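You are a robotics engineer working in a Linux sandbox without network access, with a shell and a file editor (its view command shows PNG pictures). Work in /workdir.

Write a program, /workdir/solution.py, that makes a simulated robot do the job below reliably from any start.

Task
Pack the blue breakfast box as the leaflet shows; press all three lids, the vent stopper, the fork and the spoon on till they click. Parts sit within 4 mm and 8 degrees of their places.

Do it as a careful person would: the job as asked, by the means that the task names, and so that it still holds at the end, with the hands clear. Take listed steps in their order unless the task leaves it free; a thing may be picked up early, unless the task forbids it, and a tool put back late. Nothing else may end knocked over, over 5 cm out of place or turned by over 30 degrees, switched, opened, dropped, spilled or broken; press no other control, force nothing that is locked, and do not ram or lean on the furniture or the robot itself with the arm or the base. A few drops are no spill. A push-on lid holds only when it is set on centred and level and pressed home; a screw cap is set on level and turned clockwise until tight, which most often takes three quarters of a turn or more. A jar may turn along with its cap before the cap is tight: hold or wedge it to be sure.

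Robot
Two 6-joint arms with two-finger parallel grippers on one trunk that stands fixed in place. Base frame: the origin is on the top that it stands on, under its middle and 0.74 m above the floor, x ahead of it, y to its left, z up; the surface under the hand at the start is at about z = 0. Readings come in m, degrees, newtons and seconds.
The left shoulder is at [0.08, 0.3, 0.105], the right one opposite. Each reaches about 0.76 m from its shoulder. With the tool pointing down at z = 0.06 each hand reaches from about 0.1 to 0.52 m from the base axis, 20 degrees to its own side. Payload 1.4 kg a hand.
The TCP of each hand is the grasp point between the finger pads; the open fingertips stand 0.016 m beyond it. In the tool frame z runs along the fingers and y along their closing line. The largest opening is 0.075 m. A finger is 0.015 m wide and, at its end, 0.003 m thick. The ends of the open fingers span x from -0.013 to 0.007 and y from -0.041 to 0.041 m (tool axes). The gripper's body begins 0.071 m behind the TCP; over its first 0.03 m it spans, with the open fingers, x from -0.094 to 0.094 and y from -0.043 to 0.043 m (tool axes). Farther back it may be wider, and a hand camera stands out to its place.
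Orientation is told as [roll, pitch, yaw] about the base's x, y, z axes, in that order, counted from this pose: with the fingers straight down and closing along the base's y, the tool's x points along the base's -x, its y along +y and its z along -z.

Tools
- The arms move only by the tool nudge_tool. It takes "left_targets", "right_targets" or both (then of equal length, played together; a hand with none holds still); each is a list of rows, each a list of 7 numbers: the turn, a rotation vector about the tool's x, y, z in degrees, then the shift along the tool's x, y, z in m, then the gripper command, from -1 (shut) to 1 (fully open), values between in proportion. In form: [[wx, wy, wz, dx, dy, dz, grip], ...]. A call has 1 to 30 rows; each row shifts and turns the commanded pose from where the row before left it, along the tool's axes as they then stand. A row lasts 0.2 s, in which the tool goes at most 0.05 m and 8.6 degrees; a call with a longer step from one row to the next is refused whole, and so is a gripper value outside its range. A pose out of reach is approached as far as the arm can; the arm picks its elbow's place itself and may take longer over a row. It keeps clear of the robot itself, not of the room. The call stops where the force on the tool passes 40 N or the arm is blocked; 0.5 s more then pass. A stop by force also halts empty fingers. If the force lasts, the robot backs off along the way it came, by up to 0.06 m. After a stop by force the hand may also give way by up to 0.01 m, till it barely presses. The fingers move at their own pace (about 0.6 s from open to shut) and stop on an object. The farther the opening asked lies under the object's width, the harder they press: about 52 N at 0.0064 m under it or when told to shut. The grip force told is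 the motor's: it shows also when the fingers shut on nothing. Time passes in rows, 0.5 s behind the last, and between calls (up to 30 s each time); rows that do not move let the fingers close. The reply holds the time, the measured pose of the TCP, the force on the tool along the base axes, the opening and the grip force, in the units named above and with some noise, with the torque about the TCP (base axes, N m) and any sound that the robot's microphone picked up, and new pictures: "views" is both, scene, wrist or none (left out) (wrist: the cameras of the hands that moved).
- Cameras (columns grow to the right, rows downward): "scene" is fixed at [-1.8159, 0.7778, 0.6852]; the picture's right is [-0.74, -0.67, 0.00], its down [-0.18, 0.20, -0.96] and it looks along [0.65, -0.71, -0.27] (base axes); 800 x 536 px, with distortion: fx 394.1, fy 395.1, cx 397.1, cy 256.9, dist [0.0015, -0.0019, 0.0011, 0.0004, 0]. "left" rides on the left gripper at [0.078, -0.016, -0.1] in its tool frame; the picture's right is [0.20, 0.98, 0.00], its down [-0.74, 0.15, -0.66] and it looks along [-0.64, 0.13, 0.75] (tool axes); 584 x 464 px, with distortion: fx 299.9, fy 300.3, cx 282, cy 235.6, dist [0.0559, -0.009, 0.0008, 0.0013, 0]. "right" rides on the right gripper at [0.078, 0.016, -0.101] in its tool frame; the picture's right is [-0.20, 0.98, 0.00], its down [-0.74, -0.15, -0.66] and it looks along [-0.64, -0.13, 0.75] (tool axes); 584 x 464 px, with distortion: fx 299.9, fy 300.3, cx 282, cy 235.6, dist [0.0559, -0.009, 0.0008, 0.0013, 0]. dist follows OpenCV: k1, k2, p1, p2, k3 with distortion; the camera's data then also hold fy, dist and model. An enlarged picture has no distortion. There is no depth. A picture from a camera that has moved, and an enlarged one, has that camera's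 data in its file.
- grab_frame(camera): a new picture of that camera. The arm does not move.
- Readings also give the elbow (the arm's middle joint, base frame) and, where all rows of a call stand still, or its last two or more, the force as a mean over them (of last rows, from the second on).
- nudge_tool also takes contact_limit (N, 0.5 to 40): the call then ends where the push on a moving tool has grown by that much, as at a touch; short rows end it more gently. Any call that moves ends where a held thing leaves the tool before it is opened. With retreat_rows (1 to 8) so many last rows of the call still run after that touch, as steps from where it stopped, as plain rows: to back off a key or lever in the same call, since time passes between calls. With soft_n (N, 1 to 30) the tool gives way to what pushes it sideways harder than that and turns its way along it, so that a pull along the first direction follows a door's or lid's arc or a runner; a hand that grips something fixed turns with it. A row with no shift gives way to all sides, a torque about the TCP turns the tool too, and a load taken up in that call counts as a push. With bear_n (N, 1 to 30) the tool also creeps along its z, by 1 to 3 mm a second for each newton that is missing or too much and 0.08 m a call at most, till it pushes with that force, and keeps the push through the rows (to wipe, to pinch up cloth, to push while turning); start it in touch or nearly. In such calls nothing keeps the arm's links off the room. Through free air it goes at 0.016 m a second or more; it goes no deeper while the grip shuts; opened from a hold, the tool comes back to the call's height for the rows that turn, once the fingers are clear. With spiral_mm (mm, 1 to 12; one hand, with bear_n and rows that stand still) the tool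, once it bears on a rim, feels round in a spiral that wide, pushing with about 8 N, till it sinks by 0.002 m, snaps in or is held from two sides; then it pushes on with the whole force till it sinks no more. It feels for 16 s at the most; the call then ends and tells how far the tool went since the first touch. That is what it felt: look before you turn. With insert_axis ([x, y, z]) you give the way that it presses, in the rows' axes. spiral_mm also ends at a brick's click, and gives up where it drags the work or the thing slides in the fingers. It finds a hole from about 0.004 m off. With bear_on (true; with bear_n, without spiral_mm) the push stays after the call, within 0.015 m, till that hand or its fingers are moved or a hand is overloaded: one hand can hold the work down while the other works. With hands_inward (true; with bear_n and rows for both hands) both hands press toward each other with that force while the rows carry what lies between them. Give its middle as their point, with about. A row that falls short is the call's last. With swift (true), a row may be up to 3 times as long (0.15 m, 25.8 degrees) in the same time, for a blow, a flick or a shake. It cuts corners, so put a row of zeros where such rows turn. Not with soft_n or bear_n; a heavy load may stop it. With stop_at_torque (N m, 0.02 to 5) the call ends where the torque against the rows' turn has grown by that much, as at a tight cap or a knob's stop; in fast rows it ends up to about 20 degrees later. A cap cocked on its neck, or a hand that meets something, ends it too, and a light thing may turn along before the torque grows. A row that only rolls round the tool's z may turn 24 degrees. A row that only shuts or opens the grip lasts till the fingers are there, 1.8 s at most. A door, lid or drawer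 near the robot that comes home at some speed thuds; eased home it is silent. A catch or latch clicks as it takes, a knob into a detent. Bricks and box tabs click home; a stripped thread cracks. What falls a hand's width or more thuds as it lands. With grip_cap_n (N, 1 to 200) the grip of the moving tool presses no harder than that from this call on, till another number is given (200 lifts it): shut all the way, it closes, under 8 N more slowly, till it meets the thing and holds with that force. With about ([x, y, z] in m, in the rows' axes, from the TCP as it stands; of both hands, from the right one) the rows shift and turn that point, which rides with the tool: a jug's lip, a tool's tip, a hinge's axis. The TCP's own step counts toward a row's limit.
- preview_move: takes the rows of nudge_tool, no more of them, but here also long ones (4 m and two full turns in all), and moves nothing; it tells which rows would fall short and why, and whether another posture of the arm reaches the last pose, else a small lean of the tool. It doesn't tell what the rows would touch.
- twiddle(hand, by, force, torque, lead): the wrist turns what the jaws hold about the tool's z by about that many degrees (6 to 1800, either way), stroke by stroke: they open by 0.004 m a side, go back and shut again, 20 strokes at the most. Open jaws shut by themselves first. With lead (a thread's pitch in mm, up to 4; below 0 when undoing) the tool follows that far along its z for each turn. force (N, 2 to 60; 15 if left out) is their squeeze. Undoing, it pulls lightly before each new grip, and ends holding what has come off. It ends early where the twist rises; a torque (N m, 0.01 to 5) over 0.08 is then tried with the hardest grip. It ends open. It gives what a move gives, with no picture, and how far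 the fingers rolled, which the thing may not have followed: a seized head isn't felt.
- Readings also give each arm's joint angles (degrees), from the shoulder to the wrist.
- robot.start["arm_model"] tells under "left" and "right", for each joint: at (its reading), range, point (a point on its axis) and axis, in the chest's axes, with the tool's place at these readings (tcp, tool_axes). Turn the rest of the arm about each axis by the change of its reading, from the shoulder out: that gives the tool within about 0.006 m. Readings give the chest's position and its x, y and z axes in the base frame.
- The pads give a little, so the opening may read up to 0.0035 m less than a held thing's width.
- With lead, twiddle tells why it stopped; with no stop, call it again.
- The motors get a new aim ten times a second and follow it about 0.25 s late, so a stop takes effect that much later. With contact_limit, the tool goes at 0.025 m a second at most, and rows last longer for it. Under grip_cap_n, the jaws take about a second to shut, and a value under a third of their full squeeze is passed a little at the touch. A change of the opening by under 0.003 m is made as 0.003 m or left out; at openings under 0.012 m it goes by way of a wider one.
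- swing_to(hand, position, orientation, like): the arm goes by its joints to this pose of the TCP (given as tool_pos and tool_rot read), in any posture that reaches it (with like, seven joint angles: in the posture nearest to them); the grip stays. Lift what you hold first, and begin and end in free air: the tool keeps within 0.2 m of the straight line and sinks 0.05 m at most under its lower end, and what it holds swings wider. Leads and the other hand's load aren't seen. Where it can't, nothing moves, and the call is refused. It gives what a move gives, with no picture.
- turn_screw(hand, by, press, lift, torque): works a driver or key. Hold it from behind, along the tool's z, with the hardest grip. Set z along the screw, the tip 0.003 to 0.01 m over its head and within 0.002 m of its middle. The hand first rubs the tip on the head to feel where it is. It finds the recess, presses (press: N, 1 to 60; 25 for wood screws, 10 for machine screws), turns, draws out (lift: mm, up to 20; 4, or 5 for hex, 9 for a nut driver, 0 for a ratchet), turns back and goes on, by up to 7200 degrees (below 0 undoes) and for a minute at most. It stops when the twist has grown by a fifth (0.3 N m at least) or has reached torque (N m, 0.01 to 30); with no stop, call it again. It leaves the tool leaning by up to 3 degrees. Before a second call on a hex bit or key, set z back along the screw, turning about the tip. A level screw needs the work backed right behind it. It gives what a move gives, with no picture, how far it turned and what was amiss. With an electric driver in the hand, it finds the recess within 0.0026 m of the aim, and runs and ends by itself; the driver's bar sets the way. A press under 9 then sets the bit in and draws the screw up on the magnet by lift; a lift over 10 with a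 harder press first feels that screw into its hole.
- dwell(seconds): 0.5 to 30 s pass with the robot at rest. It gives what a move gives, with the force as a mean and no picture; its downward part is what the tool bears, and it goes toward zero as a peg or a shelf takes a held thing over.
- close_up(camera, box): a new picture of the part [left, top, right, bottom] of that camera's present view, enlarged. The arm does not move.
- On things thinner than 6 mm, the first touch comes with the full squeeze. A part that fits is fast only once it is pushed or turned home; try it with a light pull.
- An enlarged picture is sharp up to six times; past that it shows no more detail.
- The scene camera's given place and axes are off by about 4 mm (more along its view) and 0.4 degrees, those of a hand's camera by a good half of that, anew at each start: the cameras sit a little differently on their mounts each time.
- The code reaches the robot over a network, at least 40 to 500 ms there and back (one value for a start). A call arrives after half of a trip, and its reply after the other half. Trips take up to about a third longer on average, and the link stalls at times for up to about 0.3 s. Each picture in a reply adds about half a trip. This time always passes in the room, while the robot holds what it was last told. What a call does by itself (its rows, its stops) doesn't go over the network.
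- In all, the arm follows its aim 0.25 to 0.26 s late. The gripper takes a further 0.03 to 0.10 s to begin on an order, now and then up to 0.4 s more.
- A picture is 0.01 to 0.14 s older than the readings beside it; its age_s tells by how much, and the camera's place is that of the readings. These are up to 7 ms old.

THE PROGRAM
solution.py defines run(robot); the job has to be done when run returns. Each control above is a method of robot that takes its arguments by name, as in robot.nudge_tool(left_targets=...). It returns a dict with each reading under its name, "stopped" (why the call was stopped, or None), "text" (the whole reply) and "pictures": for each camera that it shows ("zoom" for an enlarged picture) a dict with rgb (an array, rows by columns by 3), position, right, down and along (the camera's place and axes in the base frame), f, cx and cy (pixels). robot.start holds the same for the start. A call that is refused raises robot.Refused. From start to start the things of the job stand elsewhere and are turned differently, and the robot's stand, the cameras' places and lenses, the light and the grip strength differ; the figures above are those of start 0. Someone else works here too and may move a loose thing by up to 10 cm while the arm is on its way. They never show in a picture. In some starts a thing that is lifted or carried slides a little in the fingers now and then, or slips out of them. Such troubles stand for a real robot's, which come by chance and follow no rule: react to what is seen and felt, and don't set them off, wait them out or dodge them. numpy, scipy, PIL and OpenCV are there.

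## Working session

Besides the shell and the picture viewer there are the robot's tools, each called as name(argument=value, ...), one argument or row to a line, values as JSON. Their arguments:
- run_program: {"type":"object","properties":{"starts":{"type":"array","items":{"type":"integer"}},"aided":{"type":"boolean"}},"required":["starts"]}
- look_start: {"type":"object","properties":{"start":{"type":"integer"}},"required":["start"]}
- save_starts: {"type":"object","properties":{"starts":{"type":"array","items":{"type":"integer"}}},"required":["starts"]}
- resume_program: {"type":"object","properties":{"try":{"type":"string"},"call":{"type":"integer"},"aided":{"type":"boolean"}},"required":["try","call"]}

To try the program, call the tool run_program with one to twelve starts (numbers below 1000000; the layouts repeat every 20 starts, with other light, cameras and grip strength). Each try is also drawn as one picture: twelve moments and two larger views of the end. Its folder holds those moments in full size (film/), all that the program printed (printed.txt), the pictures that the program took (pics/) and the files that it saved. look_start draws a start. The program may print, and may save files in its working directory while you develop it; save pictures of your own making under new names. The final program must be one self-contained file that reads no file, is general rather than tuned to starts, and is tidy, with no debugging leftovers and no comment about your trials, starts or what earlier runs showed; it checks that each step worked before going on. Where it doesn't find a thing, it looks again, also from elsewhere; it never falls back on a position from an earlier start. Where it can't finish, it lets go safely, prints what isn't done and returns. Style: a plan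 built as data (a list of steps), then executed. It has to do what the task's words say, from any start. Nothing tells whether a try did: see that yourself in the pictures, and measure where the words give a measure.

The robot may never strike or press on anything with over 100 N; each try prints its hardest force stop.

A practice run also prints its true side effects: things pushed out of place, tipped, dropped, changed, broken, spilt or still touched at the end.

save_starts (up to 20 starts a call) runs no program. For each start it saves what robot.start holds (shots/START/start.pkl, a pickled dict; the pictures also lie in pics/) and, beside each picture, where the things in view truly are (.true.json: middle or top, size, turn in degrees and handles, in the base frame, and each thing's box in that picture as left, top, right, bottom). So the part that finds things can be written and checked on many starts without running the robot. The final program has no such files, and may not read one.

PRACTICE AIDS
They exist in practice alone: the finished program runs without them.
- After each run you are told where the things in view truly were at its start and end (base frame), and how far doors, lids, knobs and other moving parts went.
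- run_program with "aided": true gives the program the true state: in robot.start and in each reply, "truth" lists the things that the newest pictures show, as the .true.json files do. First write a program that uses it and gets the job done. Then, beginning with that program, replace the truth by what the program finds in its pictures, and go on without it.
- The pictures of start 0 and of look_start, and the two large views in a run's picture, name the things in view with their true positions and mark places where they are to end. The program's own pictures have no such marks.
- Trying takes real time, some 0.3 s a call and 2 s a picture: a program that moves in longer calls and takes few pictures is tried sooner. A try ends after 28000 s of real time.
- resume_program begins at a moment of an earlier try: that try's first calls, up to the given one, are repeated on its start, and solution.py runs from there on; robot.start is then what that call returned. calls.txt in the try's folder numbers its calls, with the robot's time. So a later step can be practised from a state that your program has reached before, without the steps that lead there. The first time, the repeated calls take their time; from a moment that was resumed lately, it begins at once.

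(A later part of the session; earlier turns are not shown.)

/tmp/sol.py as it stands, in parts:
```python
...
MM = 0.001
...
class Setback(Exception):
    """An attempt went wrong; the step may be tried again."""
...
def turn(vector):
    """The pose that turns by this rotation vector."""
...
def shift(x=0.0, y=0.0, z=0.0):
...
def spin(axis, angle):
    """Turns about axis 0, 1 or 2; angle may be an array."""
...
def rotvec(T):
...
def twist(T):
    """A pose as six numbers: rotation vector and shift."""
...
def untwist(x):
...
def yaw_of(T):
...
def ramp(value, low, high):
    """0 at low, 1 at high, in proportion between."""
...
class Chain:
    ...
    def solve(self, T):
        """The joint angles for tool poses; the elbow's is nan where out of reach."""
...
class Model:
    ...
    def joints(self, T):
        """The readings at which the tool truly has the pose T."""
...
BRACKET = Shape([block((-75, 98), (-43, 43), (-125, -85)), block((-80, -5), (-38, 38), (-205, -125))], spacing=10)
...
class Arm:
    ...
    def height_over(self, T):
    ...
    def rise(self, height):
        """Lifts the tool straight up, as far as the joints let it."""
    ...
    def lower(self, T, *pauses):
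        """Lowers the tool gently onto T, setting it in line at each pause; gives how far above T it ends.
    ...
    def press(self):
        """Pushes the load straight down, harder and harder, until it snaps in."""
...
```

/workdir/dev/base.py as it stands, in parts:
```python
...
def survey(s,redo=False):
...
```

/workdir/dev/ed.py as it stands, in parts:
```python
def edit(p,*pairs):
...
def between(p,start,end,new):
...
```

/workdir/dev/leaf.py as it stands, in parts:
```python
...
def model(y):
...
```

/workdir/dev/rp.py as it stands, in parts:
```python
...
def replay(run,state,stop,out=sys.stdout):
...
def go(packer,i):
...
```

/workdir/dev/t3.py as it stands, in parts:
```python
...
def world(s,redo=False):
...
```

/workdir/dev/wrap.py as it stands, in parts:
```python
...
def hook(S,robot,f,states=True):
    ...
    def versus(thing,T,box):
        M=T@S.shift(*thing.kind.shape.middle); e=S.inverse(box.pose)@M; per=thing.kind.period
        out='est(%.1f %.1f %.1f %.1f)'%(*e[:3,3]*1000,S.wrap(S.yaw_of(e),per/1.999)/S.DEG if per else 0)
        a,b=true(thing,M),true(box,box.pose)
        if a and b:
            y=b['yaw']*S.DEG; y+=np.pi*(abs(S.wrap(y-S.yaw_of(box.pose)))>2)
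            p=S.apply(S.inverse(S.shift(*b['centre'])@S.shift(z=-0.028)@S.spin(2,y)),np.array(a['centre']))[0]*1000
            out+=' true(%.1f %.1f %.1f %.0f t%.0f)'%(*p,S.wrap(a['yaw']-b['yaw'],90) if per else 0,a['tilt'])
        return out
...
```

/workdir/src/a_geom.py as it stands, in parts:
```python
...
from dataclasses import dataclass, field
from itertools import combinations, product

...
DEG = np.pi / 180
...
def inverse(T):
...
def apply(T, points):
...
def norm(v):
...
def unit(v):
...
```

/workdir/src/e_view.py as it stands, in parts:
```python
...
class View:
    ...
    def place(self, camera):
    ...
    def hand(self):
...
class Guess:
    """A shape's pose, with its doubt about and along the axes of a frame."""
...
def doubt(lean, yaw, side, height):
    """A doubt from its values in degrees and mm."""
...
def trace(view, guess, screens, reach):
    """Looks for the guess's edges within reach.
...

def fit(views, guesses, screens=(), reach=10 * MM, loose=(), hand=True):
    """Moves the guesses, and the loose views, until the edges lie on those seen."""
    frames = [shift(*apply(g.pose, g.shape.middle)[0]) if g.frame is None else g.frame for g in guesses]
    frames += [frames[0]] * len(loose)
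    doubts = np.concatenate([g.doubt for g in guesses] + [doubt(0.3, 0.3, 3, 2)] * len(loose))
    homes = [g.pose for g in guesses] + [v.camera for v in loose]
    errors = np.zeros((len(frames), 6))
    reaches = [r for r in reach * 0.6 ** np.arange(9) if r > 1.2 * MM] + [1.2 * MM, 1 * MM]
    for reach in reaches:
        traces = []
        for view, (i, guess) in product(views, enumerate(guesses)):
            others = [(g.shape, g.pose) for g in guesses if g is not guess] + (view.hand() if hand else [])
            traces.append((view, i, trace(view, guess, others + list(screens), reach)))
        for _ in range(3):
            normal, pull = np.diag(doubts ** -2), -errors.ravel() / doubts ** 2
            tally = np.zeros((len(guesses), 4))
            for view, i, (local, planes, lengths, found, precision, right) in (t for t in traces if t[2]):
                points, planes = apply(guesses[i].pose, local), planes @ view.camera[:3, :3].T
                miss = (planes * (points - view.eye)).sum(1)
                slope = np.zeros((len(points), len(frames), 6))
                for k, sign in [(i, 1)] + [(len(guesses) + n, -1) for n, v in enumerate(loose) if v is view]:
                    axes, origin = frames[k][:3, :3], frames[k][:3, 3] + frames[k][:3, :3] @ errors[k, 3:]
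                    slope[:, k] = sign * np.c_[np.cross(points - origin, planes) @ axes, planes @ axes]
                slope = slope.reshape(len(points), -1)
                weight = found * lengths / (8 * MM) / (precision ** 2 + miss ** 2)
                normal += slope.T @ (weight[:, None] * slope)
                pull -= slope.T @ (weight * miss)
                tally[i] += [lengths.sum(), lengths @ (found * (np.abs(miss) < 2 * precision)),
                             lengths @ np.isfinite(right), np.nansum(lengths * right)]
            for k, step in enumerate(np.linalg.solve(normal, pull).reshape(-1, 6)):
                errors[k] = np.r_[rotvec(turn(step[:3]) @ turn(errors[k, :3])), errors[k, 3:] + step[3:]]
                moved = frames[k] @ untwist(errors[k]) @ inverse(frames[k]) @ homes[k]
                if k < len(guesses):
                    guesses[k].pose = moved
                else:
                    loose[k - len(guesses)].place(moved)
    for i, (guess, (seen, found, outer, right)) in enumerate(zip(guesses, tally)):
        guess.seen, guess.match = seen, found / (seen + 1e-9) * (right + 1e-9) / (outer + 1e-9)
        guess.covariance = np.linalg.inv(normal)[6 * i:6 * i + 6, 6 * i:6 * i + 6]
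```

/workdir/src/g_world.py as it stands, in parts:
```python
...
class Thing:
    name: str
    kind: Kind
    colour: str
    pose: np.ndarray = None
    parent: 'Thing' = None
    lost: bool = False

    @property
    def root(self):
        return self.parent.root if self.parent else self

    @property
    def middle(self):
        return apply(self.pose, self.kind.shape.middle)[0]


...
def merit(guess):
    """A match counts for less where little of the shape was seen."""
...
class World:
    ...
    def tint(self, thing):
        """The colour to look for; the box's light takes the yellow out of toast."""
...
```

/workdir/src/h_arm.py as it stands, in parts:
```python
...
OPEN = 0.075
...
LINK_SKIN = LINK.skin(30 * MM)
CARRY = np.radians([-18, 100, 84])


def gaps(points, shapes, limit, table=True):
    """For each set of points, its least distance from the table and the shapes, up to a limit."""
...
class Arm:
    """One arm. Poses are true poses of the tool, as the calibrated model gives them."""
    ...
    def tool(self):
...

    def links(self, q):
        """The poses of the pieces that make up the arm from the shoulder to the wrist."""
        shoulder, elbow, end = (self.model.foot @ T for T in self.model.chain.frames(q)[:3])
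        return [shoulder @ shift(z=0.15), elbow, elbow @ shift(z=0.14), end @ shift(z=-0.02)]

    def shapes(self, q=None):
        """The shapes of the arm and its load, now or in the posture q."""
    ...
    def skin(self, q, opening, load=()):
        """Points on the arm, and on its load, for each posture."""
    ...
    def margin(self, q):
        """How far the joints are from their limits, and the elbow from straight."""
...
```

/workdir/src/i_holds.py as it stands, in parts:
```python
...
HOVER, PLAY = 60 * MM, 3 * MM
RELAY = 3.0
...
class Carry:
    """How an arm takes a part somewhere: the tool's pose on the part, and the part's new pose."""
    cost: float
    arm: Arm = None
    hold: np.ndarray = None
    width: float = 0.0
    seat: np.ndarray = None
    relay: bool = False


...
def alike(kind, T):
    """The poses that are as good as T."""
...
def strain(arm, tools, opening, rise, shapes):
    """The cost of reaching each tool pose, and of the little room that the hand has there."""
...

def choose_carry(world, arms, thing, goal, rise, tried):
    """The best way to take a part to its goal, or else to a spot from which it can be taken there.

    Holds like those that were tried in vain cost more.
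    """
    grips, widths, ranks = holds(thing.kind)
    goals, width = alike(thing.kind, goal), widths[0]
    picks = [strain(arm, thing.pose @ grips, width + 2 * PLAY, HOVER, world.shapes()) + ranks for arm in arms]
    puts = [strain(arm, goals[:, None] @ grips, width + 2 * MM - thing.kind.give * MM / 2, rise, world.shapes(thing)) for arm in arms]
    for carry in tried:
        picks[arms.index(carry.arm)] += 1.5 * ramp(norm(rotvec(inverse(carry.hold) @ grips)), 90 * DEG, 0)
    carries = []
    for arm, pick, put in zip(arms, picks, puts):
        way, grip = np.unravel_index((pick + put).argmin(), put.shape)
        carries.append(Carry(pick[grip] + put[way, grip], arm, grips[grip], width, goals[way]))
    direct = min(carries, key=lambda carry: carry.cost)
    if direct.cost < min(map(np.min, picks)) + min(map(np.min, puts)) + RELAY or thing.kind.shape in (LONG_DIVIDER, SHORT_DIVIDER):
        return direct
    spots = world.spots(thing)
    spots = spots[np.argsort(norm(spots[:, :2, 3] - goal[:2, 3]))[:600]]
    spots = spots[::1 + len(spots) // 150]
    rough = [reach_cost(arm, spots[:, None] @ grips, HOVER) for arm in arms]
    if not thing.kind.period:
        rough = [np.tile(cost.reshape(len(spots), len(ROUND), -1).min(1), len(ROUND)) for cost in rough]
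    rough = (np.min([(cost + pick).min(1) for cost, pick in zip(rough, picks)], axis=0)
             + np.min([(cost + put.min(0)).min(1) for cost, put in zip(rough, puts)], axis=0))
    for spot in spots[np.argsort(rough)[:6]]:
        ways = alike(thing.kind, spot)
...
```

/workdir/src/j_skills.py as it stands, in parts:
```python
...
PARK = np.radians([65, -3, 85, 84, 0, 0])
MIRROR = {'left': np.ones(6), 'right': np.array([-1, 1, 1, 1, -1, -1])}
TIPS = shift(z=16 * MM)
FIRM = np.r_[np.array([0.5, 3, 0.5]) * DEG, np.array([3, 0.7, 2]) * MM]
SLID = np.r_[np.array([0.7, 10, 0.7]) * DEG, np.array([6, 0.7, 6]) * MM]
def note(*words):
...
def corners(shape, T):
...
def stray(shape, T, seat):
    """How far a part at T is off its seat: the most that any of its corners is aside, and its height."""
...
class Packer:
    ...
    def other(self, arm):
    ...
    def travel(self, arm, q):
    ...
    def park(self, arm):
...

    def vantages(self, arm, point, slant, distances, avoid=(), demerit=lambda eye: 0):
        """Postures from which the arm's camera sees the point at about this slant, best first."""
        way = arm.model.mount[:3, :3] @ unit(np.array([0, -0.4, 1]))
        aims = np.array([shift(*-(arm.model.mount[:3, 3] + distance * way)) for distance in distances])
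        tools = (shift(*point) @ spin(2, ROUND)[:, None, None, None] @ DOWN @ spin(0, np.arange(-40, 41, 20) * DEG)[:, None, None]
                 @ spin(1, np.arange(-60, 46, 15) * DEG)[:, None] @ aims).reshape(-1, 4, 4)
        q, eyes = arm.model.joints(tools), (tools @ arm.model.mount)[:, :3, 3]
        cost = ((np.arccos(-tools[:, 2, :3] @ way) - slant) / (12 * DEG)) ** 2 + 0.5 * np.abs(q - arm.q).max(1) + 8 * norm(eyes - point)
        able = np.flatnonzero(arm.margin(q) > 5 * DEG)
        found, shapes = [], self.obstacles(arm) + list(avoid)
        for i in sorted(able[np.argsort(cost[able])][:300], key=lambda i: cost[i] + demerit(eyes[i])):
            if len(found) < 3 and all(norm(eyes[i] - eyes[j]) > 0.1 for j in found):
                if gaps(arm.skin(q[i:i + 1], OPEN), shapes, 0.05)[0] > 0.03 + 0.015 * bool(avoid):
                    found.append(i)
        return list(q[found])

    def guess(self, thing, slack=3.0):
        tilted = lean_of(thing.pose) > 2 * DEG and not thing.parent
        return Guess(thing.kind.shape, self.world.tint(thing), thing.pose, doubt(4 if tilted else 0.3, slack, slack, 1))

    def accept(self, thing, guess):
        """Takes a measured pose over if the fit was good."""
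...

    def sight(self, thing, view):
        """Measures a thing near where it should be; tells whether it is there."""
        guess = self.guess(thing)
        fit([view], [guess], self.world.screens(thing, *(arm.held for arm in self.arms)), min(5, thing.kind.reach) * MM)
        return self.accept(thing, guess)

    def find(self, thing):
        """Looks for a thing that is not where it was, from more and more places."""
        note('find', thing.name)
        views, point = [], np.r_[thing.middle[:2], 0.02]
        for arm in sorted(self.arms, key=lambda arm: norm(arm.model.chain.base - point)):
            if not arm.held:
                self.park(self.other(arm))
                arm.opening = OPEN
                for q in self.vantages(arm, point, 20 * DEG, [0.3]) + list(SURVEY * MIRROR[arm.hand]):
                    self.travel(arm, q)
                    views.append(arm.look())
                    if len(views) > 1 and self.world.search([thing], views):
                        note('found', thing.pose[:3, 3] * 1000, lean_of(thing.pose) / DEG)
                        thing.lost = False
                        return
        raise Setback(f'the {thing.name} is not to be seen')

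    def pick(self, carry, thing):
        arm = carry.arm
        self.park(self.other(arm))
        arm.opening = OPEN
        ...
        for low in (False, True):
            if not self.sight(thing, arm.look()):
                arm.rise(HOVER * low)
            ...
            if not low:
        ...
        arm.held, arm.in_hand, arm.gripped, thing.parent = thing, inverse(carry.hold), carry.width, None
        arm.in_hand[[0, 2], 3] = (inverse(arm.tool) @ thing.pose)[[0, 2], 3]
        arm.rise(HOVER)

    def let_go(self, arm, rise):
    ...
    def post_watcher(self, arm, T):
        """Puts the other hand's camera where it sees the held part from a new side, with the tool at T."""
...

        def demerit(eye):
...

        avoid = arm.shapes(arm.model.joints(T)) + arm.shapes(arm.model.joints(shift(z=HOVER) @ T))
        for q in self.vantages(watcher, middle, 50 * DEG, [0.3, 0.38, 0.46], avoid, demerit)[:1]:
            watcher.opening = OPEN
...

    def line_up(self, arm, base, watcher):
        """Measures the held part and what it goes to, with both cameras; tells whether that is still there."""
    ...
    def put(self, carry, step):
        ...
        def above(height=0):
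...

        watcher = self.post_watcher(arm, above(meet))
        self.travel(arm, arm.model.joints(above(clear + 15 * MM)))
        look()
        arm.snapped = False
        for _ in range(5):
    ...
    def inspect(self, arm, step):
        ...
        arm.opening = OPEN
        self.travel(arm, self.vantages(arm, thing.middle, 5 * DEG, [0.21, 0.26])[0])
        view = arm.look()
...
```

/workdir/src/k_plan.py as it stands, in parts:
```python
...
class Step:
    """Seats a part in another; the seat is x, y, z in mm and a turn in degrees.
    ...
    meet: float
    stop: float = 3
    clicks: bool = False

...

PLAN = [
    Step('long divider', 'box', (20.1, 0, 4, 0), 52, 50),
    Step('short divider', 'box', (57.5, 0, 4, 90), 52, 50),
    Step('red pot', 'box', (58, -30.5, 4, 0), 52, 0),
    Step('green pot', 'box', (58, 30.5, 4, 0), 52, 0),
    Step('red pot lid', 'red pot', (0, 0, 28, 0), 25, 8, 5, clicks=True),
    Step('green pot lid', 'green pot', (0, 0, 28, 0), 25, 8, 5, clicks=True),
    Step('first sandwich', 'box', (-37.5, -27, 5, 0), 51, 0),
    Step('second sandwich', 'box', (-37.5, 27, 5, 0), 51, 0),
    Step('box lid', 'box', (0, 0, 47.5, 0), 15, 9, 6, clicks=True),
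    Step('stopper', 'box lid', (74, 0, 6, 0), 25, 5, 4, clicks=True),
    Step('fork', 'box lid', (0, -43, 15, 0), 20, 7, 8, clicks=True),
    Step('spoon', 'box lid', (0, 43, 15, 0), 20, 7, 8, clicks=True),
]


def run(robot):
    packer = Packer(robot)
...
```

```bash
cd /workdir; cat > /tmp/e1.py <<'EOF'
from ed import *
between('src/j_skills.py','    def vantages(self','    def guess(self','''    def vantages(self, arm, point, slant, distance, avoid=(), demerit=lambda eye: 0):
        """Up to three postures from which the arm's camera sees the point at about this slant and distance, best first."""
        q, cameras = arm.stances
        away = cameras[:, :3, 3] - point
        local = -np.einsum('nji,nj->ni', cameras[:, :3, :3], away)
        aside = norm((local[:, :2] / local[:, 2:].clip(1e-3) - [0, -0.42]) / [0.3, 0.17])
        cost = (aside ** 4 + ((np.arccos(unit(away)[:, 2]) - slant) / (12 * DEG)) ** 2
                + (3 * np.log(norm(away) / distance)) ** 2 + 0.5 * np.abs(q - arm.q).max(1))
        best = np.argsort(cost)[:400 if avoid else 60]
        room = np.minimum(gaps(arm.skin(q[best], OPEN), self.world.shapes(), 0.05) + 0.03,
                          gaps(arm.skin(q[best], OPEN), self.other(arm).shapes() + list(avoid), 0.08, table=False))
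        found = []
        for _, i in sorted((cost[i] + 40 * (0.08 - gap) + demerit(cameras[i, :3, 3]), i) for i, gap in zip(best, room) if gap > 0.05):
            if len(found) < 3 and all(norm(away[i] - away[j]) > 0.1 for j in found):
                found.append(i)
        return list(q[found])

''')
edit('src/j_skills.py',("20 * DEG, [0.3])","20 * DEG, 0.3)"),("50 * DEG, [0.3, 0.38, 0.46], avoid","55 * DEG, 0.38, avoid"),("5 * DEG, [0.21, 0.26])","5 * DEG, 0.23)"))
edit('src/h_arm.py',('''    def links(self, q):''','''    @cached_property
    def stances(self):
        """Many postures with the hand over the table, and the camera's pose in each."""
        low, high = np.radians([(-100, -60, 45, 120, -70, -110), (70, 50, 150, 200, 70, 110)])
        q = np.random.default_rng(0).uniform(low, high, (300000, 6)) * MIRROR[self.hand]
        q[:, 3] -= q[:, 1] + q[:, 2]
        q = q[self.margin(q) > 4 * DEG]
        tools = self.model.tool(q)
        high = tools[:, 2, 3] > 0.09
        return q[high], tools[high] @ self.model.mount

    def links(self, q):'''),("CARRY = np.radians([-18, 100, 84])\n","CARRY = np.radians([-18, 100, 84])\nMIRROR = {'left': np.ones(6), 'right': np.array([-1, 1, 1, 1, -1, -1])}\n"))
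edit('src/j_skills.py',("MIRROR = {'left': np.ones(6), 'right': np.array([-1, 1, 1, 1, -1, -1])}\n",""))
edit('src/a_geom.py',("from itertools","from functools import cached_property\nfrom itertools"))
EOF
cp /tmp/e1.py dev/e1.py; ./py e1.py; cat dev/ed.py
cat > dev/t6.py <<'EOF'
from rp import *
for run,state in [('012_start8',34),('012_start8',64),('012_start8',88),('012_start8',163),('012_start0',62),('012_start0',86),('012_start0',132)]:
    robot,packer,i=replay(run,state,None,open('/dev/null','w'))
    S.Packer.vantages0=getattr(S.Packer,'vantages0',S.Packer.vantages)
    def v(self,arm,point,*a,**k):
        t=time.time(); n=len(arm.stances[0]); t1=time.time(); out=self.vantages0(arm,point,*a,**k); print(run,state,arm.hand,n,'%.1f %.1f'%(t1-t,time.time()-t1),point*1000)
        for who,res in ((arm,out),(self.other(arm),None)):
          if res is None:
            h=self.other(who); q0=h.reply; h.shapes=lambda q=None:Arm.shapes(h,PARK*MIRROR[h.hand]); res=self.vantages0(who,point,5*DEG,0.23)
          for q in res[:2]:
            C=who.model.tool(q)@who.model.mount; aw=C[:3,3]-point; l=apply(inverse(C),point)[0]
            print('   ',who.hand,(q/DEG).round(),'slant %.0f az %.0f d %.2f'%(np.arccos(unit(aw)[2])/DEG,np.arctan2(aw[1],aw[0])/DEG,norm(aw)),l[:2]/l[2], 'dem %.1f'%a[3](C[:3,3]) if who is arm else '')
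        raise rec.End('')
    S.Packer.vantages=v
    go(packer,i)
EOF
./py t6.py | grep -v '^end'
```

```text
def edit(p,*pairs):
    p='/workdir/'+p; s=open(p).read()
    for a,b in pairs:
        assert s.count(a)==1,(p,a,s.count(a))
        s=s.replace(a,b)
    open(p,'w').write(s)
def between(p,start,end,new):
    p='/workdir/'+p; s=open(p).read(); assert s.count(start)==1,(start,s.count(start)); a=s.index(start); b=s.index(end,a+1) if end else len(s)
    open(p,'w').write(s[:a]+new+s[b:])
012_start8 34 right 101722 0.5 2.4 [296.1 -88.   76.4]
    right [ 17. -49. 103.  81. -13. -80.] slant 52 az -117 d 0.40 [ 0.2 -0.4] dem 1.7
    right [  -4.  -57.  129.   71.  -41. -107.] slant 62 az -110 d 0.32 [ 0.1 -0.4] dem 1.0
    left [ -49.   10.   90.   54.    4. -110.] slant 8 az 169 d 0.20 [ 0.1 -0.5] 
    left [ -44.   11.   69.   71.   16. -103.] slant 9 az 135 d 0.31 [ 0.1 -0.4] 
012_start8 64 left 98024 0.4 4.0 [ 291.3 -128.9   77.5]
    right [  67.   -7.  103.   80.   20. -105.] slant 5 az 130 d 0.23 [ 0.1 -0.4] 
    right [ 50. -16. 104.  70.   9. -85.] slant 22 az -95 d 0.24 [ 0.2 -0.4] 
012_start8 88 right 101722 0.5 3.7 [ 259.2 -124.3   23.3]
    left [ -48.   20.   88.   48.   20. -101.] slant 7 az 61 d 0.23 [ 0.2 -0.4] 
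    left [ -54.    8.   83.   69.   13. -105.] slant 14 az 139 d 0.31 [-0.1 -0.5] 
012_start8 163 right 101722 0.4 4.3 [ 237.  -122.6   46.9]
    left [-58.  38.  50.  76.   9. -80.] slant 9 az -146 d 0.21 [ 0.2 -0.4] 
    left [-49.  14.  78.  59.  25. -82.] slant 13 az 113 d 0.30 [ 0.2 -0.3] 
012_start0 62 left 101505 0.4 3.9 [ 294.2 -103.6   76.3]
    right [ 67.   7.  89.  79.  15. -76.] slant 4 az -143 d 0.22 [ 0.1 -0.5] 
    right [ 85. -23. 100.  79.  30. -95.] slant 16 az -147 d 0.33 [ 0.2 -0.4] 
012_start0 86 right 99389 0.4 2.9 [ 262.8 -100.8   23.4]
    right [-20. -39. 123.  84. -41. -85.] slant 62 az -115 d 0.35 [ 0.1 -0.4] dem 3.3
    right [ -13.  -13.  104.   84.  -40. -102.] slant 58 az -89 d 0.35 [ 0.2 -0.4] dem 4.1
    left [-36.  30.  72.  74.  34. -68.] slant 16 az 72 d 0.25 [ 0.  -0.5] 
    left [ -54.   12.   88.   59.   11. -108.] slant 14 az -169 d 0.26 [ 0.  -0.3] 
012_start0 132 right 99389 0.4 3.1 [ 260.9 -102.1   45.6]
    right [  4. -57. 112.  83. -28. -61.] slant 57 az -125 d 0.37 [ 0.2 -0.5] dem 4.6
    right [ 37. -52. 106.  81.  -5.   9.] slant 53 az -144 d 0.37 [ 0.  -0.6] dem 5.3
    left [-41.  18.  85.  76.  31. -96.] slant 11 az 99 d 0.24 [-0.3 -0.4] 
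    left [ -44.   11.   69.   71.   16. -103.] slant 6 az 118 d 0.34 [ 0.3 -0.4] 
```

```bash
cd /workdir; cat > dev/e1.py <<'EOF'
from ed import *
edit('src/j_skills.py',('''        best = np.argsort(cost)[:400 if avoid else 60]
''','''        other = self.other(arm).shapes() + list(avoid)
        cost += 12 * ramp(cdist(cameras[:, :3, 3], [apply(T, shape.middle)[0] for shape, T in other]).min(1), 0.28, 0.15)
        best = np.argsort(cost)[:200 if avoid else 60]
'''),('''                          gaps(arm.skin(q[best], OPEN), self.other(arm).shapes() + list(avoid), 0.08, table=False))''','''                          gaps(arm.skin(q[best], OPEN), other, 0.08, table=False))'''),
('''        avoid = arm.shapes(arm.model.joints(T)) + arm.shapes(arm.model.joints(shift(z=HOVER) @ T))
        for q in self.vantages(watcher, middle, 55 * DEG, 0.38, avoid, demerit)[:1]:''','''        for q in self.vantages(watcher, middle, 55 * DEG, 0.38, arm.shapes(arm.model.joints(T)), demerit)[:1]:'''),
('''        watcher = self.post_watcher(arm, above(meet))
        self.travel(arm, arm.model.joints(above(clear + 15 * MM)))
''','''        self.travel(arm, arm.model.joints(above(clear + 15 * MM)))
        watcher = self.post_watcher(arm, above(meet))
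'''))
EOF
./py e1.py; ./py t6.py | grep -v '^end' | grep -v 'd 0.[0-9]* \[.*\] $'
```

```text
012_start8 34 right 101722 0.4 0.7 [296.1 -88.   76.4]
    right [ 17. -49. 103.  81. -13. -80.] slant 52 az -117 d 0.40 [ 0.2 -0.4] dem 1.7
    right [-13. -60. 122.  84. -44. -82.] slant 67 az -125 d 0.35 [ 0.  -0.5] dem 1.5
012_start8 64 left 98024 0.4 1.0 [ 291.3 -128.9   77.5]
    left [-29. -42. 129.  37.  40. 103.] slant 65 az 86 d 0.40 [-0.1 -0.5] dem 0.4
    left [  7. -52. 124.  80.  60. -31.] slant 60 az 128 d 0.48 [ 0.  -0.5] dem 1.2
012_start8 88 right 101722 0.4 1.4 [ 259.2 -124.3   23.3]
    right [-29. -47. 122.  82. -34. -89.] slant 59 az -117 d 0.37 [ 0.4 -0.3] dem 4.2
    right [-33. -11. 124.  71. -46. -90.] slant 73 az -102 d 0.32 [ 0.5 -0.4] dem 2.2
012_start8 163 right 101722 0.4 1.4 [ 237.  -122.6   46.9]
    right [ 20. -58. 109.  81. -10. -66.] slant 50 az -117 d 0.37 [ 0.4 -0.5] dem 5.0
    right [ 59. -60. 113.  76.  -1.  33.] slant 52 az -152 d 0.36 [-0.4 -0.5] dem 5.2
012_start0 62 left 101505 0.4 0.7 [ 294.2 -103.6   76.3]
    left [-16. -56. 136.  43.  49. -67.] slant 57 az 131 d 0.42 [ 0.1 -0.4] dem 1.2
    left [ -4. -17. 115.  72.  59.  -1.] slant 62 az 114 d 0.41 [-0.1 -0.4] dem 1.5
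012_start0 86 right 99389 0.4 1.2 [ 262.8 -100.8   23.4]
    right [-20. -39. 123.  84. -41. -85.] slant 62 az -115 d 0.35 [ 0.1 -0.4] dem 3.3
    right [ 17. -49. 103.  81. -13. -80.] slant 45 az -112 d 0.42 [ 0.3 -0.4] dem 4.7
012_start0 132 right 99389 0.4 1.1 [ 260.9 -102.1   45.6]
    right [ 53. -59. 113.  81.   0. -34.] slant 57 az -124 d 0.37 [-0.  -0.5] dem 4.5
    right [ -13.  -13.  104.   84.  -40. -102.] slant 61 az -89 d 0.34 [ 0.3 -0.3] dem 3.2
```

```bash
cd /workdir; ./py sh.py 012_start8 40 41 42 43 58 63
```

```text
(no output)
```

View /workdir/v/a.png

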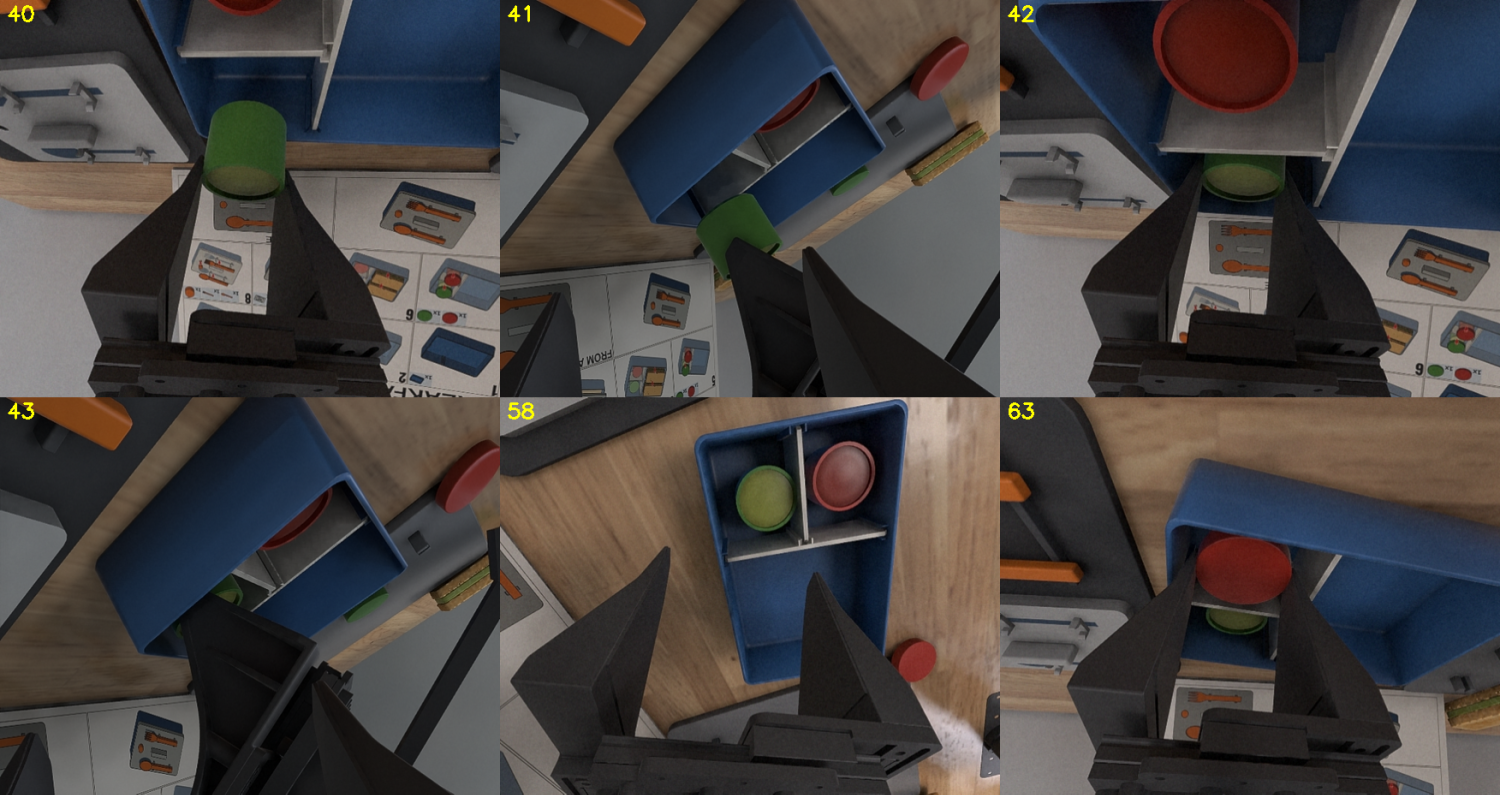

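```bash
cd /workdir; cat > dev/e1.py <<'EOF'
from ed import *
between('src/e_view.py','def fit(views',None,'''def fit(views, guesses, screens=(), reach=10 * MM, loose=(), hand=True):
    """Moves the guesses, and the loose views, until the edges lie on those seen.

    Each has seven unknowns: its turn, its shift and how much larger its outline looks than it is.
    """
    frames = [shift(*apply(g.pose, g.shape.middle)[0]) if g.frame is None else g.frame for g in guesses]
    frames += [frames[0]] * len(loose)
    doubts = np.c_[[g.doubt for g in guesses] + [doubt(0.3, 0.3, 3, 2)] * len(loose), [0.25 * MM] * len(frames)].ravel()
    homes = [g.pose for g in guesses] + [v.camera for v in loose]
    errors = np.zeros((len(frames), 7))
    reaches = [r for r in reach * 0.6 ** np.arange(9) if r > 1.2 * MM] + [1.2 * MM, 1 * MM]
    for reach in reaches:
        traces = []
        for view, (i, guess) in product(views, enumerate(guesses)):
            others = [(g.shape, g.pose) for g in guesses if g is not guess] + (view.hand() if hand else [])
            traces.append((view, i, trace(view, guess, others + list(screens), reach)))
        for _ in range(3):
            normal, pull = np.diag(doubts ** -2), -errors.ravel() / doubts ** 2
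            tally = np.zeros((len(guesses), 4))
            for view, i, (local, planes, lengths, found, precision, right) in (t for t in traces if t[2]):
                points, planes, outer = apply(guesses[i].pose, local), planes @ view.camera[:3, :3].T, np.isfinite(right)
                miss = (planes * (points - view.eye)).sum(1) + outer * errors[i, 6]
                slope = np.zeros((len(points), len(frames), 7))
                slope[:, i, 6] = outer
                for k, sign in [(i, 1)] + [(len(guesses) + n, -1) for n, v in enumerate(loose) if v is view]:
                    axes, origin = frames[k][:3, :3], frames[k][:3, 3] + frames[k][:3, :3] @ errors[k, 3:6]
                    slope[:, k, :6] = sign * np.c_[np.cross(points - origin, planes) @ axes, planes @ axes]
                slope = slope.reshape(len(points), -1)
                weight = found * lengths / (8 * MM) / (precision ** 2 + miss ** 2)
                normal += slope.T @ (weight[:, None] * slope)
                pull -= slope.T @ (weight * miss)
                tally[i] += [lengths.sum(), lengths @ (found * (np.abs(miss) < 2 * precision)), lengths @ outer, np.nansum(lengths * right)]
            for k, step in enumerate(np.linalg.solve(normal, pull).reshape(-1, 7)):
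                errors[k] = np.r_[rotvec(turn(step[:3]) @ turn(errors[k, :3])), errors[k, 3:] + step[3:]]
                moved = frames[k] @ untwist(errors[k, :6]) @ inverse(frames[k]) @ homes[k]
                if k < len(guesses):
                    guesses[k].pose = moved
                else:
                    loose[k - len(guesses)].place(moved)
    for i, (guess, (seen, found, outer, right)) in enumerate(zip(guesses, tally)):
        guess.seen, guess.match = seen, found / (seen + 1e-9) * (right + 1e-9) / (outer + 1e-9)
        guess.covariance = np.linalg.inv(normal)[7 * i:7 * i + 6, 7 * i:7 * i + 6]
''')
edit('src/g_world.py',("    lost: bool = False\n","    seat: np.ndarray = None\n    lost: bool = False\n"),
('''    @property
    def middle(self):''','''    @property
    def base(self):
        """The large thing that this is, or that it sits in."""
        return self if self.kind.shape.radius > 0.1 else self.parent.base

    @property
    def middle(self):'''))
edit('src/i_holds.py',("def choose_carry(world, arms, thing, goal, rise, tried):","def choose_carry(world, arms, thing, goals, rise, tried):"),
('''The best way to take a part to its goal, or else to a spot from which it can be taken there.''','''The best way to take a part to one of the goals, or else to a spot from which it can be taken there.'''),
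('''    goals, width = alike(thing.kind, goal), widths[0]
    picks = [strain(arm, thing.pose @ grips, width + 2 * PLAY,''','''    width = widths[0]
    picks = [strain(arm, thing.pose @ grips, width + (2 * MM if thing.parent else 2 * PLAY),'''),
("+ RELAY or thing.kind.shape in","+ RELAY or thing.parent or thing.kind.shape in"),("goal[:2, 3]))[:600]","goals[0, :2, 3]))[:600]"))
between('src/j_skills.py','    def sight(self','    def find(self','''    def sight(self, thing, views, slack=3.0):
        """Measures a thing near where it should be; tells whether it is there."""
        guess = self.guess(thing, slack)
        fit(views, [guess], self.world.screens(thing), min(slack + 2, thing.kind.reach) * MM)
        return self.accept(thing, guess)

''')
edit('src/j_skills.py',("self.sight(thing, arm.look())","self.sight(thing, [arm.look()])"),
("arm.in_hand[[0, 2], 3] = (inverse(arm.tool) @ thing.pose)[[0, 2], 3]\n        arm.rise(HOVER)\n","arm.in_hand[[0, 2], 3] = (inverse(arm.tool) @ thing.pose)[[0, 2], 3]\n"),
("np.array([3, 0.7, 2]) * MM]","np.array([2, 0.7, 1.5]) * MM]"))
between('src/j_skills.py','    def line_up(self',None,'''    def line_up(self, arm, parent, watcher, free):
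        """Measures the held part and what it goes to, with both cameras; tells whether that is still there.

        A part that is not free is taken to be in the hand as it was.
        """
        thing, base, views = arm.held, parent.base, [arm.look()]
        tool = views[0].tool
        thing.pose = tool @ arm.in_hand
        if watcher:
            views.append(watcher.look(np.vstack([corners(t.kind.shape, t.pose) for t in (thing, base)])))
            views[1].load = arm.shapes()[:3] + [(BRACKET, tool)]
        screens = self.world.screens(thing, base)
        held = Guess(thing.kind.shape, self.world.tint(thing), thing.pose, FIRM if free else FIRM / 5, tool)
        fixed = self.guess(base)
        fit(views, [fixed, held], screens, 5 * MM, views[1:])
        note('held', thing.name, twist(inverse(tool) @ held.pose @ inverse(arm.in_hand)), held)
        if free and held.match < 0.85:
            slides = [Guess(held.shape, held.colour, tool @ shift(z=z * MM) @ spin(1, angle * DEG) @ arm.in_hand, SLID, tool)
                      for z, angle in product((3, 10), (-10, 0, 10))]
            for slid in slides:
                fit(views, [slid], screens + [(fixed.shape, fixed.pose)], 6 * MM)
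            held = max([held] + slides, key=lambda guess: merit(guess) + 0.08 * (guess is held))
            note('slid?', twist(inverse(tool) @ held.pose @ inverse(arm.in_hand)), held)
        if merit(held) > 0.4:
            thing.pose, arm.in_hand = held.pose, inverse(tool) @ held.pose
        base.lost = not self.accept(base, fixed)
        if free and parent is not base and not base.lost:
            self.sight(parent, views, 1.0)
            note('onto', ('truth', parent, parent.pose, self.world['box']))
        note('at', ('truth', thing, thing.pose, self.world['box']))
        return not base.lost

    def put(self, carry, step):
        """Brings the held part over its seat, lowers it, presses it home if it clicks, and lets go."""
        arm, thing, parent = carry.arm, carry.arm.held, self.world[step.into]
        clear, meet = step.clear * MM, step.meet * MM

        def above(height=0):
            return shift(z=height) @ parent.pose @ carry.seat @ inverse(arm.in_hand)

        def look(free):
            if not self.line_up(arm, parent, watcher, free):
                arm.rise(clear + 30 * MM - arm.height_over(above()))
                raise Setback(f'the {parent.base.name} is not where it was')

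        self.travel(arm, arm.model.joints(above(clear + 15 * MM)))
        watcher = self.post_watcher(arm, above(meet))
        arm.snapped = False
        for _ in range(4):
            look(True)
            arm.lower(above(meet + 9 * MM), clear - meet - 6 * MM)
            look(meet > 0)
            arm.lower(above(), meet + 6 * MM, meet + 3 * MM)
            look(False)
            aside, high = stray(thing.kind.shape, thing.pose, parent.pose @ carry.seat)
            note('down', aside * 1000, high * 1000, arm.height_over(above()) * 1000)
            if step.clicks and not arm.snapped and aside < 2.5 * MM and high < meet + 2.5 * MM:
                arm.press()
                note('pressed', arm.snapped, twist(inverse(above()) @ arm.tool))
            if arm.snapped if step.clicks else aside < 4 * MM and high < 3.5 * MM:
                self.let_go(arm, clear + 10 * MM)
                thing.parent, thing.seat = parent, step.pose if parent is parent.base else parent.seat @ step.pose
                return
            arm.rise(clear + 15 * MM - high)
        raise Setback(f'the {thing.name} does not go in')

    def set_down(self, carry):
        arm, thing = carry.arm, carry.arm.held
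        self.travel(arm, arm.model.joints(shift(z=HOVER * 0.75) @ carry.seat @ inverse(arm.in_hand)))
        arm.lower(carry.seat @ inverse(arm.in_hand), 5 * MM)
        self.let_go(arm, HOVER)
        thing.pose = carry.seat

    def inspect(self, thing):
        """Looks down on a part that was put in; gives the seat nearest to it."""
        base, views = thing.parent.base, []
        arm = min(self.arms, key=lambda arm: norm(arm.tool[:3, 3] - thing.middle))
        self.park(self.other(arm))
        arm.opening = OPEN
        for q in self.vantages(arm, thing.middle, 5 * DEG, 0.23):
            self.travel(arm, q)
            views = [arm.look()]
            if not self.sight(base, views):
                continue
            seat = min(alike(thing.kind, base.pose @ thing.seat), key=lambda T: norm(rotvec(inverse(T) @ thing.pose)))
            thing.pose = shift(*(thing.pose - seat)[:2, 3]) @ seat
            if self.sight(thing, views) or self.sight(thing, views, 10):
                note('seated', twist(inverse(seat) @ thing.pose), ('truth', thing, thing.pose, self.world['box']))
                return seat
        thing.lost, thing.parent = True, None
        raise Setback(f'the {thing.name} is not in its place')

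    def adjust(self, thing, seat, tried):
        """Takes a part that is a little off its seat and shifts it there."""
        carry = choose_carry(self.world, self.arms, thing, seat[None], HOVER, tried)
        if not np.isfinite(carry.cost):
            raise Setback(f'there is no room to take the {thing.name}')
        arm, parent = carry.arm, thing.parent
        offset = inverse(thing.pose) @ seat
        offset = shift(*offset[:2, 3]) @ spin(2, yaw_of(offset) * bool(thing.kind.period))
        self.pick(carry, thing)
        goal = thing.pose @ offset @ inverse(arm.in_hand)
        arm.rise(4 * MM)
        arm.lower(goal, 2.5 * MM)
        self.let_go(arm, HOVER)
        thing.parent = parent

    def do(self, step):
        """Carries out a step, trying again after setbacks; tells whether its part is in place."""
        thing, parent = self.world[step.part], self.world[step.into]
        tried, carry = [], None
        for _ in range(12):
            try:
                for lost in self.world.things.values():
                    if lost.lost:
                        self.find(lost)
                if thing.parent:
                    seat = self.inspect(thing)
                    off = twist(inverse(seat) @ thing.pose)
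                    if norm(off[3:5]) < step.play * MM and abs(off[2]) * bool(thing.kind.period) < 4 * DEG:
                        return True
                    if step.play < 3:
                        self.adjust(thing, seat, tried)
                        continue
                if not any(arm.held for arm in self.arms):
                    goals = alike(thing.kind, parent.pose @ step.pose)
                    carry = choose_carry(self.world, self.arms, thing, goals, (step.clear + 15) * MM, tried)
                    note('carry', step.part, carry.arm.hand, carry.cost, carry.relay, np.arccos(-(thing.pose @ carry.hold)[2, 2]) / DEG)
                    if not np.isfinite(carry.cost):
                        return False
                    if not carry.relay:
                        carry.seat = inverse(parent.pose) @ carry.seat
                    self.pick(carry, thing)
                    carry.arm.rise(HOVER)
                if carry.relay:
                    self.set_down(carry)
                else:
                    self.put(carry, step)
            except Setback as setback:
                note('setback', setback)
                tried += [carry] * (carry is not None and not thing.lost and not carry.arm.held)
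        return False
''')
between('src/k_plan.py','PLAN = [','def run','''PLAN = [
    Step('long divider', 'box', (20.1, 0, 4, 0), 52, 50, 3.5),
    Step('short divider', 'box', (57.5, 0, 4, 90), 52, 50, 3.5),
    Step('red pot', 'box', (58, -30.5, 4, 0), 52, 0, 2.9),
    Step('green pot', 'box', (58, 30.5, 4, 0), 52, 0, 2.9),
    Step('red pot lid', 'red pot', (0, 0, 28, 0), 25, 8, 2.3, clicks=True),
    Step('green pot lid', 'green pot', (0, 0, 28, 0), 25, 8, 2.3, clicks=True),
    Step('first sandwich', 'box', (-37.5, -27, 5, 0), 51, 0, 2.5),
    Step('second sandwich', 'box', (-37.5, 27, 5, 0), 51, 0, 2.5),
    Step('box lid', 'box', (0, 0, 47.5, 0), 15, 9, 5, clicks=True),
    Step('stopper', 'box lid', (74, 0, 6, 0), 25, 5, 5, clicks=True),
    Step('fork', 'box lid', (0, -43, 15, 0), 20, 7, 5, clicks=True),
    Step('spoon', 'box lid', (0, 43, 15, 0), 20, 7, 5, clicks=True),
]


''')
edit('src/k_plan.py',("    stop: float = 3\n","    play: float\n"))
EOF
./py e1.py; cat py; ./py - <<'EOF'
from base import *
for s in (0,8): 
    M,V=survey(s,True); print([ (m.errors[12:18]/U6).round(1) for m in M.values()])
EOF
```

```text
#!/bin/bash
cd /workdir/dev; PYTHONPATH=$PYTHONPATH:/workdir/dev exec python "$@"
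0 [115 115  90 217 188 224 154 121 114 118 129 208 181 234 275  81] 4.2s
[array([-0.1,  0.1, -0. ,  1.2,  2.8,  5.6]), array([-0. , -0. , -0.1,  0.2,  0.4, -0.3])]
8 [ 91 104 119 123 123 157 128 125 104 126  99 201 185 218 228  53] 4.4s
[array([-0.1,  0.2,  0.1,  1.4,  0.8,  1.3]), array([-0.1,  0.1,  0. , -0.2,  1.8,  2.6])]
```

run_program(
  starts=[0,8],
  aided=true,
)

```text
start 0: the program ran to its end; ended at 755 s after 352 calls; force stops 1, the hardest at 40 N; side effects: lunch red lid is still touched; picture: runs/013_start0/film.png
truly, at the start (base frame, m): blue breakfast box middle [0.306, -0.043, 0.028], turned -97.0 degrees; long divider middle [0.404, 0.128, 0.033], turned -90.0 degrees; short divider middle [0.259, 0.13, 0.033], turned 0.0 degrees; green dip pot middle [0.135, 0.151, 0.018], turned -166.0 degrees; red dip pot middle [0.234, 0.295, 0.028], turned -90.0 degrees; toasted sandwich middle [0.501, 0.359, 0.024], turned -55.0 degrees; toasted sandwich middle [0.173, 0.007, 0.016], turned -111.0 degrees; red pot lid middle [0.291, 0.379, 0.015], turned -117.0 degrees; box lid middle [0.461, -0.399, 0.026], turned -171.0 degrees; orange fork middle [0.234, -0.309, 0.023], turned -90.0 degrees; orange spoon middle [0.294, -0.308, 0.023], turned -90.0 degrees; black packing board middle [0.344, -0.355, 0.009], turned -90.0 degrees; grey packing board middle [0.344, 0.235, 0.013], turned -90.0 degrees; white salad board middle [0.316, -0.36, -0.158], turned -90.0 degrees; beech toast board middle [0.316, 0.22, -0.137], turned -90.0 degrees; leaflet middle [0.609, -0.066, 0.133], turned -91.0 degrees
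truly, at the end (base frame, m): blue breakfast box middle [0.306, -0.043, 0.028], turned -97.0 degrees; long divider middle [0.303, -0.065, 0.027], turned -97.0 degrees; short divider middle [0.299, -0.101, 0.027], turned -97.0 degrees; green dip pot middle [0.33, -0.104, 0.022], turned 128.0 degrees; red dip pot middle [0.267, -0.097, 0.022], turned -69.0 degrees; toasted sandwich middle [0.501, 0.359, 0.024], turned -55.0 degrees; toasted sandwich middle [0.173, 0.007, 0.016], turned -111.0 degrees; red pot lid middle [0.266, -0.097, 0.123], turned -141.0 degrees; box lid middle [0.461, -0.399, 0.026], turned -171.0 degrees; orange vent stopper middle [0.163, -0.28, 0.009], turned -146.0 degrees; orange fork middle [0.234, -0.309, 0.023], turned -90.0 degrees; orange spoon middle [0.294, -0.308, 0.023], turned -90.0 degrees; black packing board middle [0.344, -0.355, 0.009], turned -90.0 degrees; leaflet middle [0.609, -0.066, 0.133], turned -91.0 degrees; grey packing board middle [0.344, 0.235, 0.013], turned -90.0 degrees; white salad board middle [0.316, -0.36, -0.158], turned -90.0 degrees
not done: red pot lid

start 8: the program ran to its end; ended at 431 s after 243 calls; force stops 0; side effects: lunch green lid is still touched; picture: runs/013_start8/film.png
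truly, at the start (base frame, m): blue breakfast box middle [0.301, -0.072, 0.028], turned -95.0 degrees; long divider middle [0.404, 0.128, 0.033], turned -90.0 degrees; short divider middle [0.259, 0.13, 0.033], turned 0.0 degrees; green dip pot middle [0.385, 0.397, 0.024], turned 157.0 degrees; red dip pot middle [0.234, 0.295, 0.028], turned -90.0 degrees; toasted sandwich middle [0.22, 0.391, 0.025], turned 165.0 degrees; toasted sandwich middle [0.493, 0.198, 0.026], turned 165.0 degrees; green pot lid middle [0.314, 0.21, 0.015], turned -90.0 degrees; red pot lid middle [0.189, 0.091, 0.011], turned 85.0 degrees; box lid middle [0.384, -0.321, 0.026], turned -91.0 degrees; orange fork middle [0.214, -0.303, 0.023], turned -91.0 degrees; orange spoon middle [0.274, -0.304, 0.023], turned -91.0 degrees; grey packing board middle [0.344, 0.235, 0.013], turned -90.0 degrees; black packing board middle [0.324, -0.351, 0.009], turned -91.0 degrees; leaflet middle [0.596, -0.06, 0.133], turned -90.0 degrees; napkin middle [0.326, -0.62, 0.024], its own corners [[0.333, -0.635, 0.001], [0.389, -0.701, 0.005], [0.402, -0.629, 0.031], [0.207, -0.533, 0.003]], 23% lying open
truly, at the end (base frame, m): blue breakfast box middle [0.301, -0.073, 0.028], turned -94.0 degrees; long divider middle [0.299, -0.095, 0.027], turned -94.0 degrees; short divider middle [0.297, -0.13, 0.027], turned -94.0 degrees; green dip pot middle [0.328, -0.133, 0.022], turned 50.0 degrees; toasted sandwich middle [0.221, 0.391, 0.024], turned 166.0 degrees; toasted sandwich middle [0.493, 0.198, 0.026], turned 165.0 degrees; green pot lid middle [0.335, -0.124, 0.069], turned -35.0 degrees; red pot lid middle [0.265, -0.129, 0.037], turned -99.0 degrees; box lid middle [0.384, -0.321, 0.026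], turned -91.0 degrees; orange fork middle [0.214, -0.303, 0.023], turned -91.0 degrees; orange spoon middle [0.274, -0.304, 0.023], turned -91.0 degrees; black packing board middle [0.324, -0.351, 0.009], turned -91.0 degrees; leaflet middle [0.596, -0.06, 0.133], turned -90.0 degrees; grey packing board middle [0.344, 0.235, 0.013], turned -90.0 degrees; napkin middle [0.326, -0.62, 0.024], its own corners [[0.333, -0.635, 0.001], [0.389, -0.701, 0.005], [0.402, -0.629, 0.031], [0.207, -0.533, 0.003]], 23% lying open
not done: green pot lid
```

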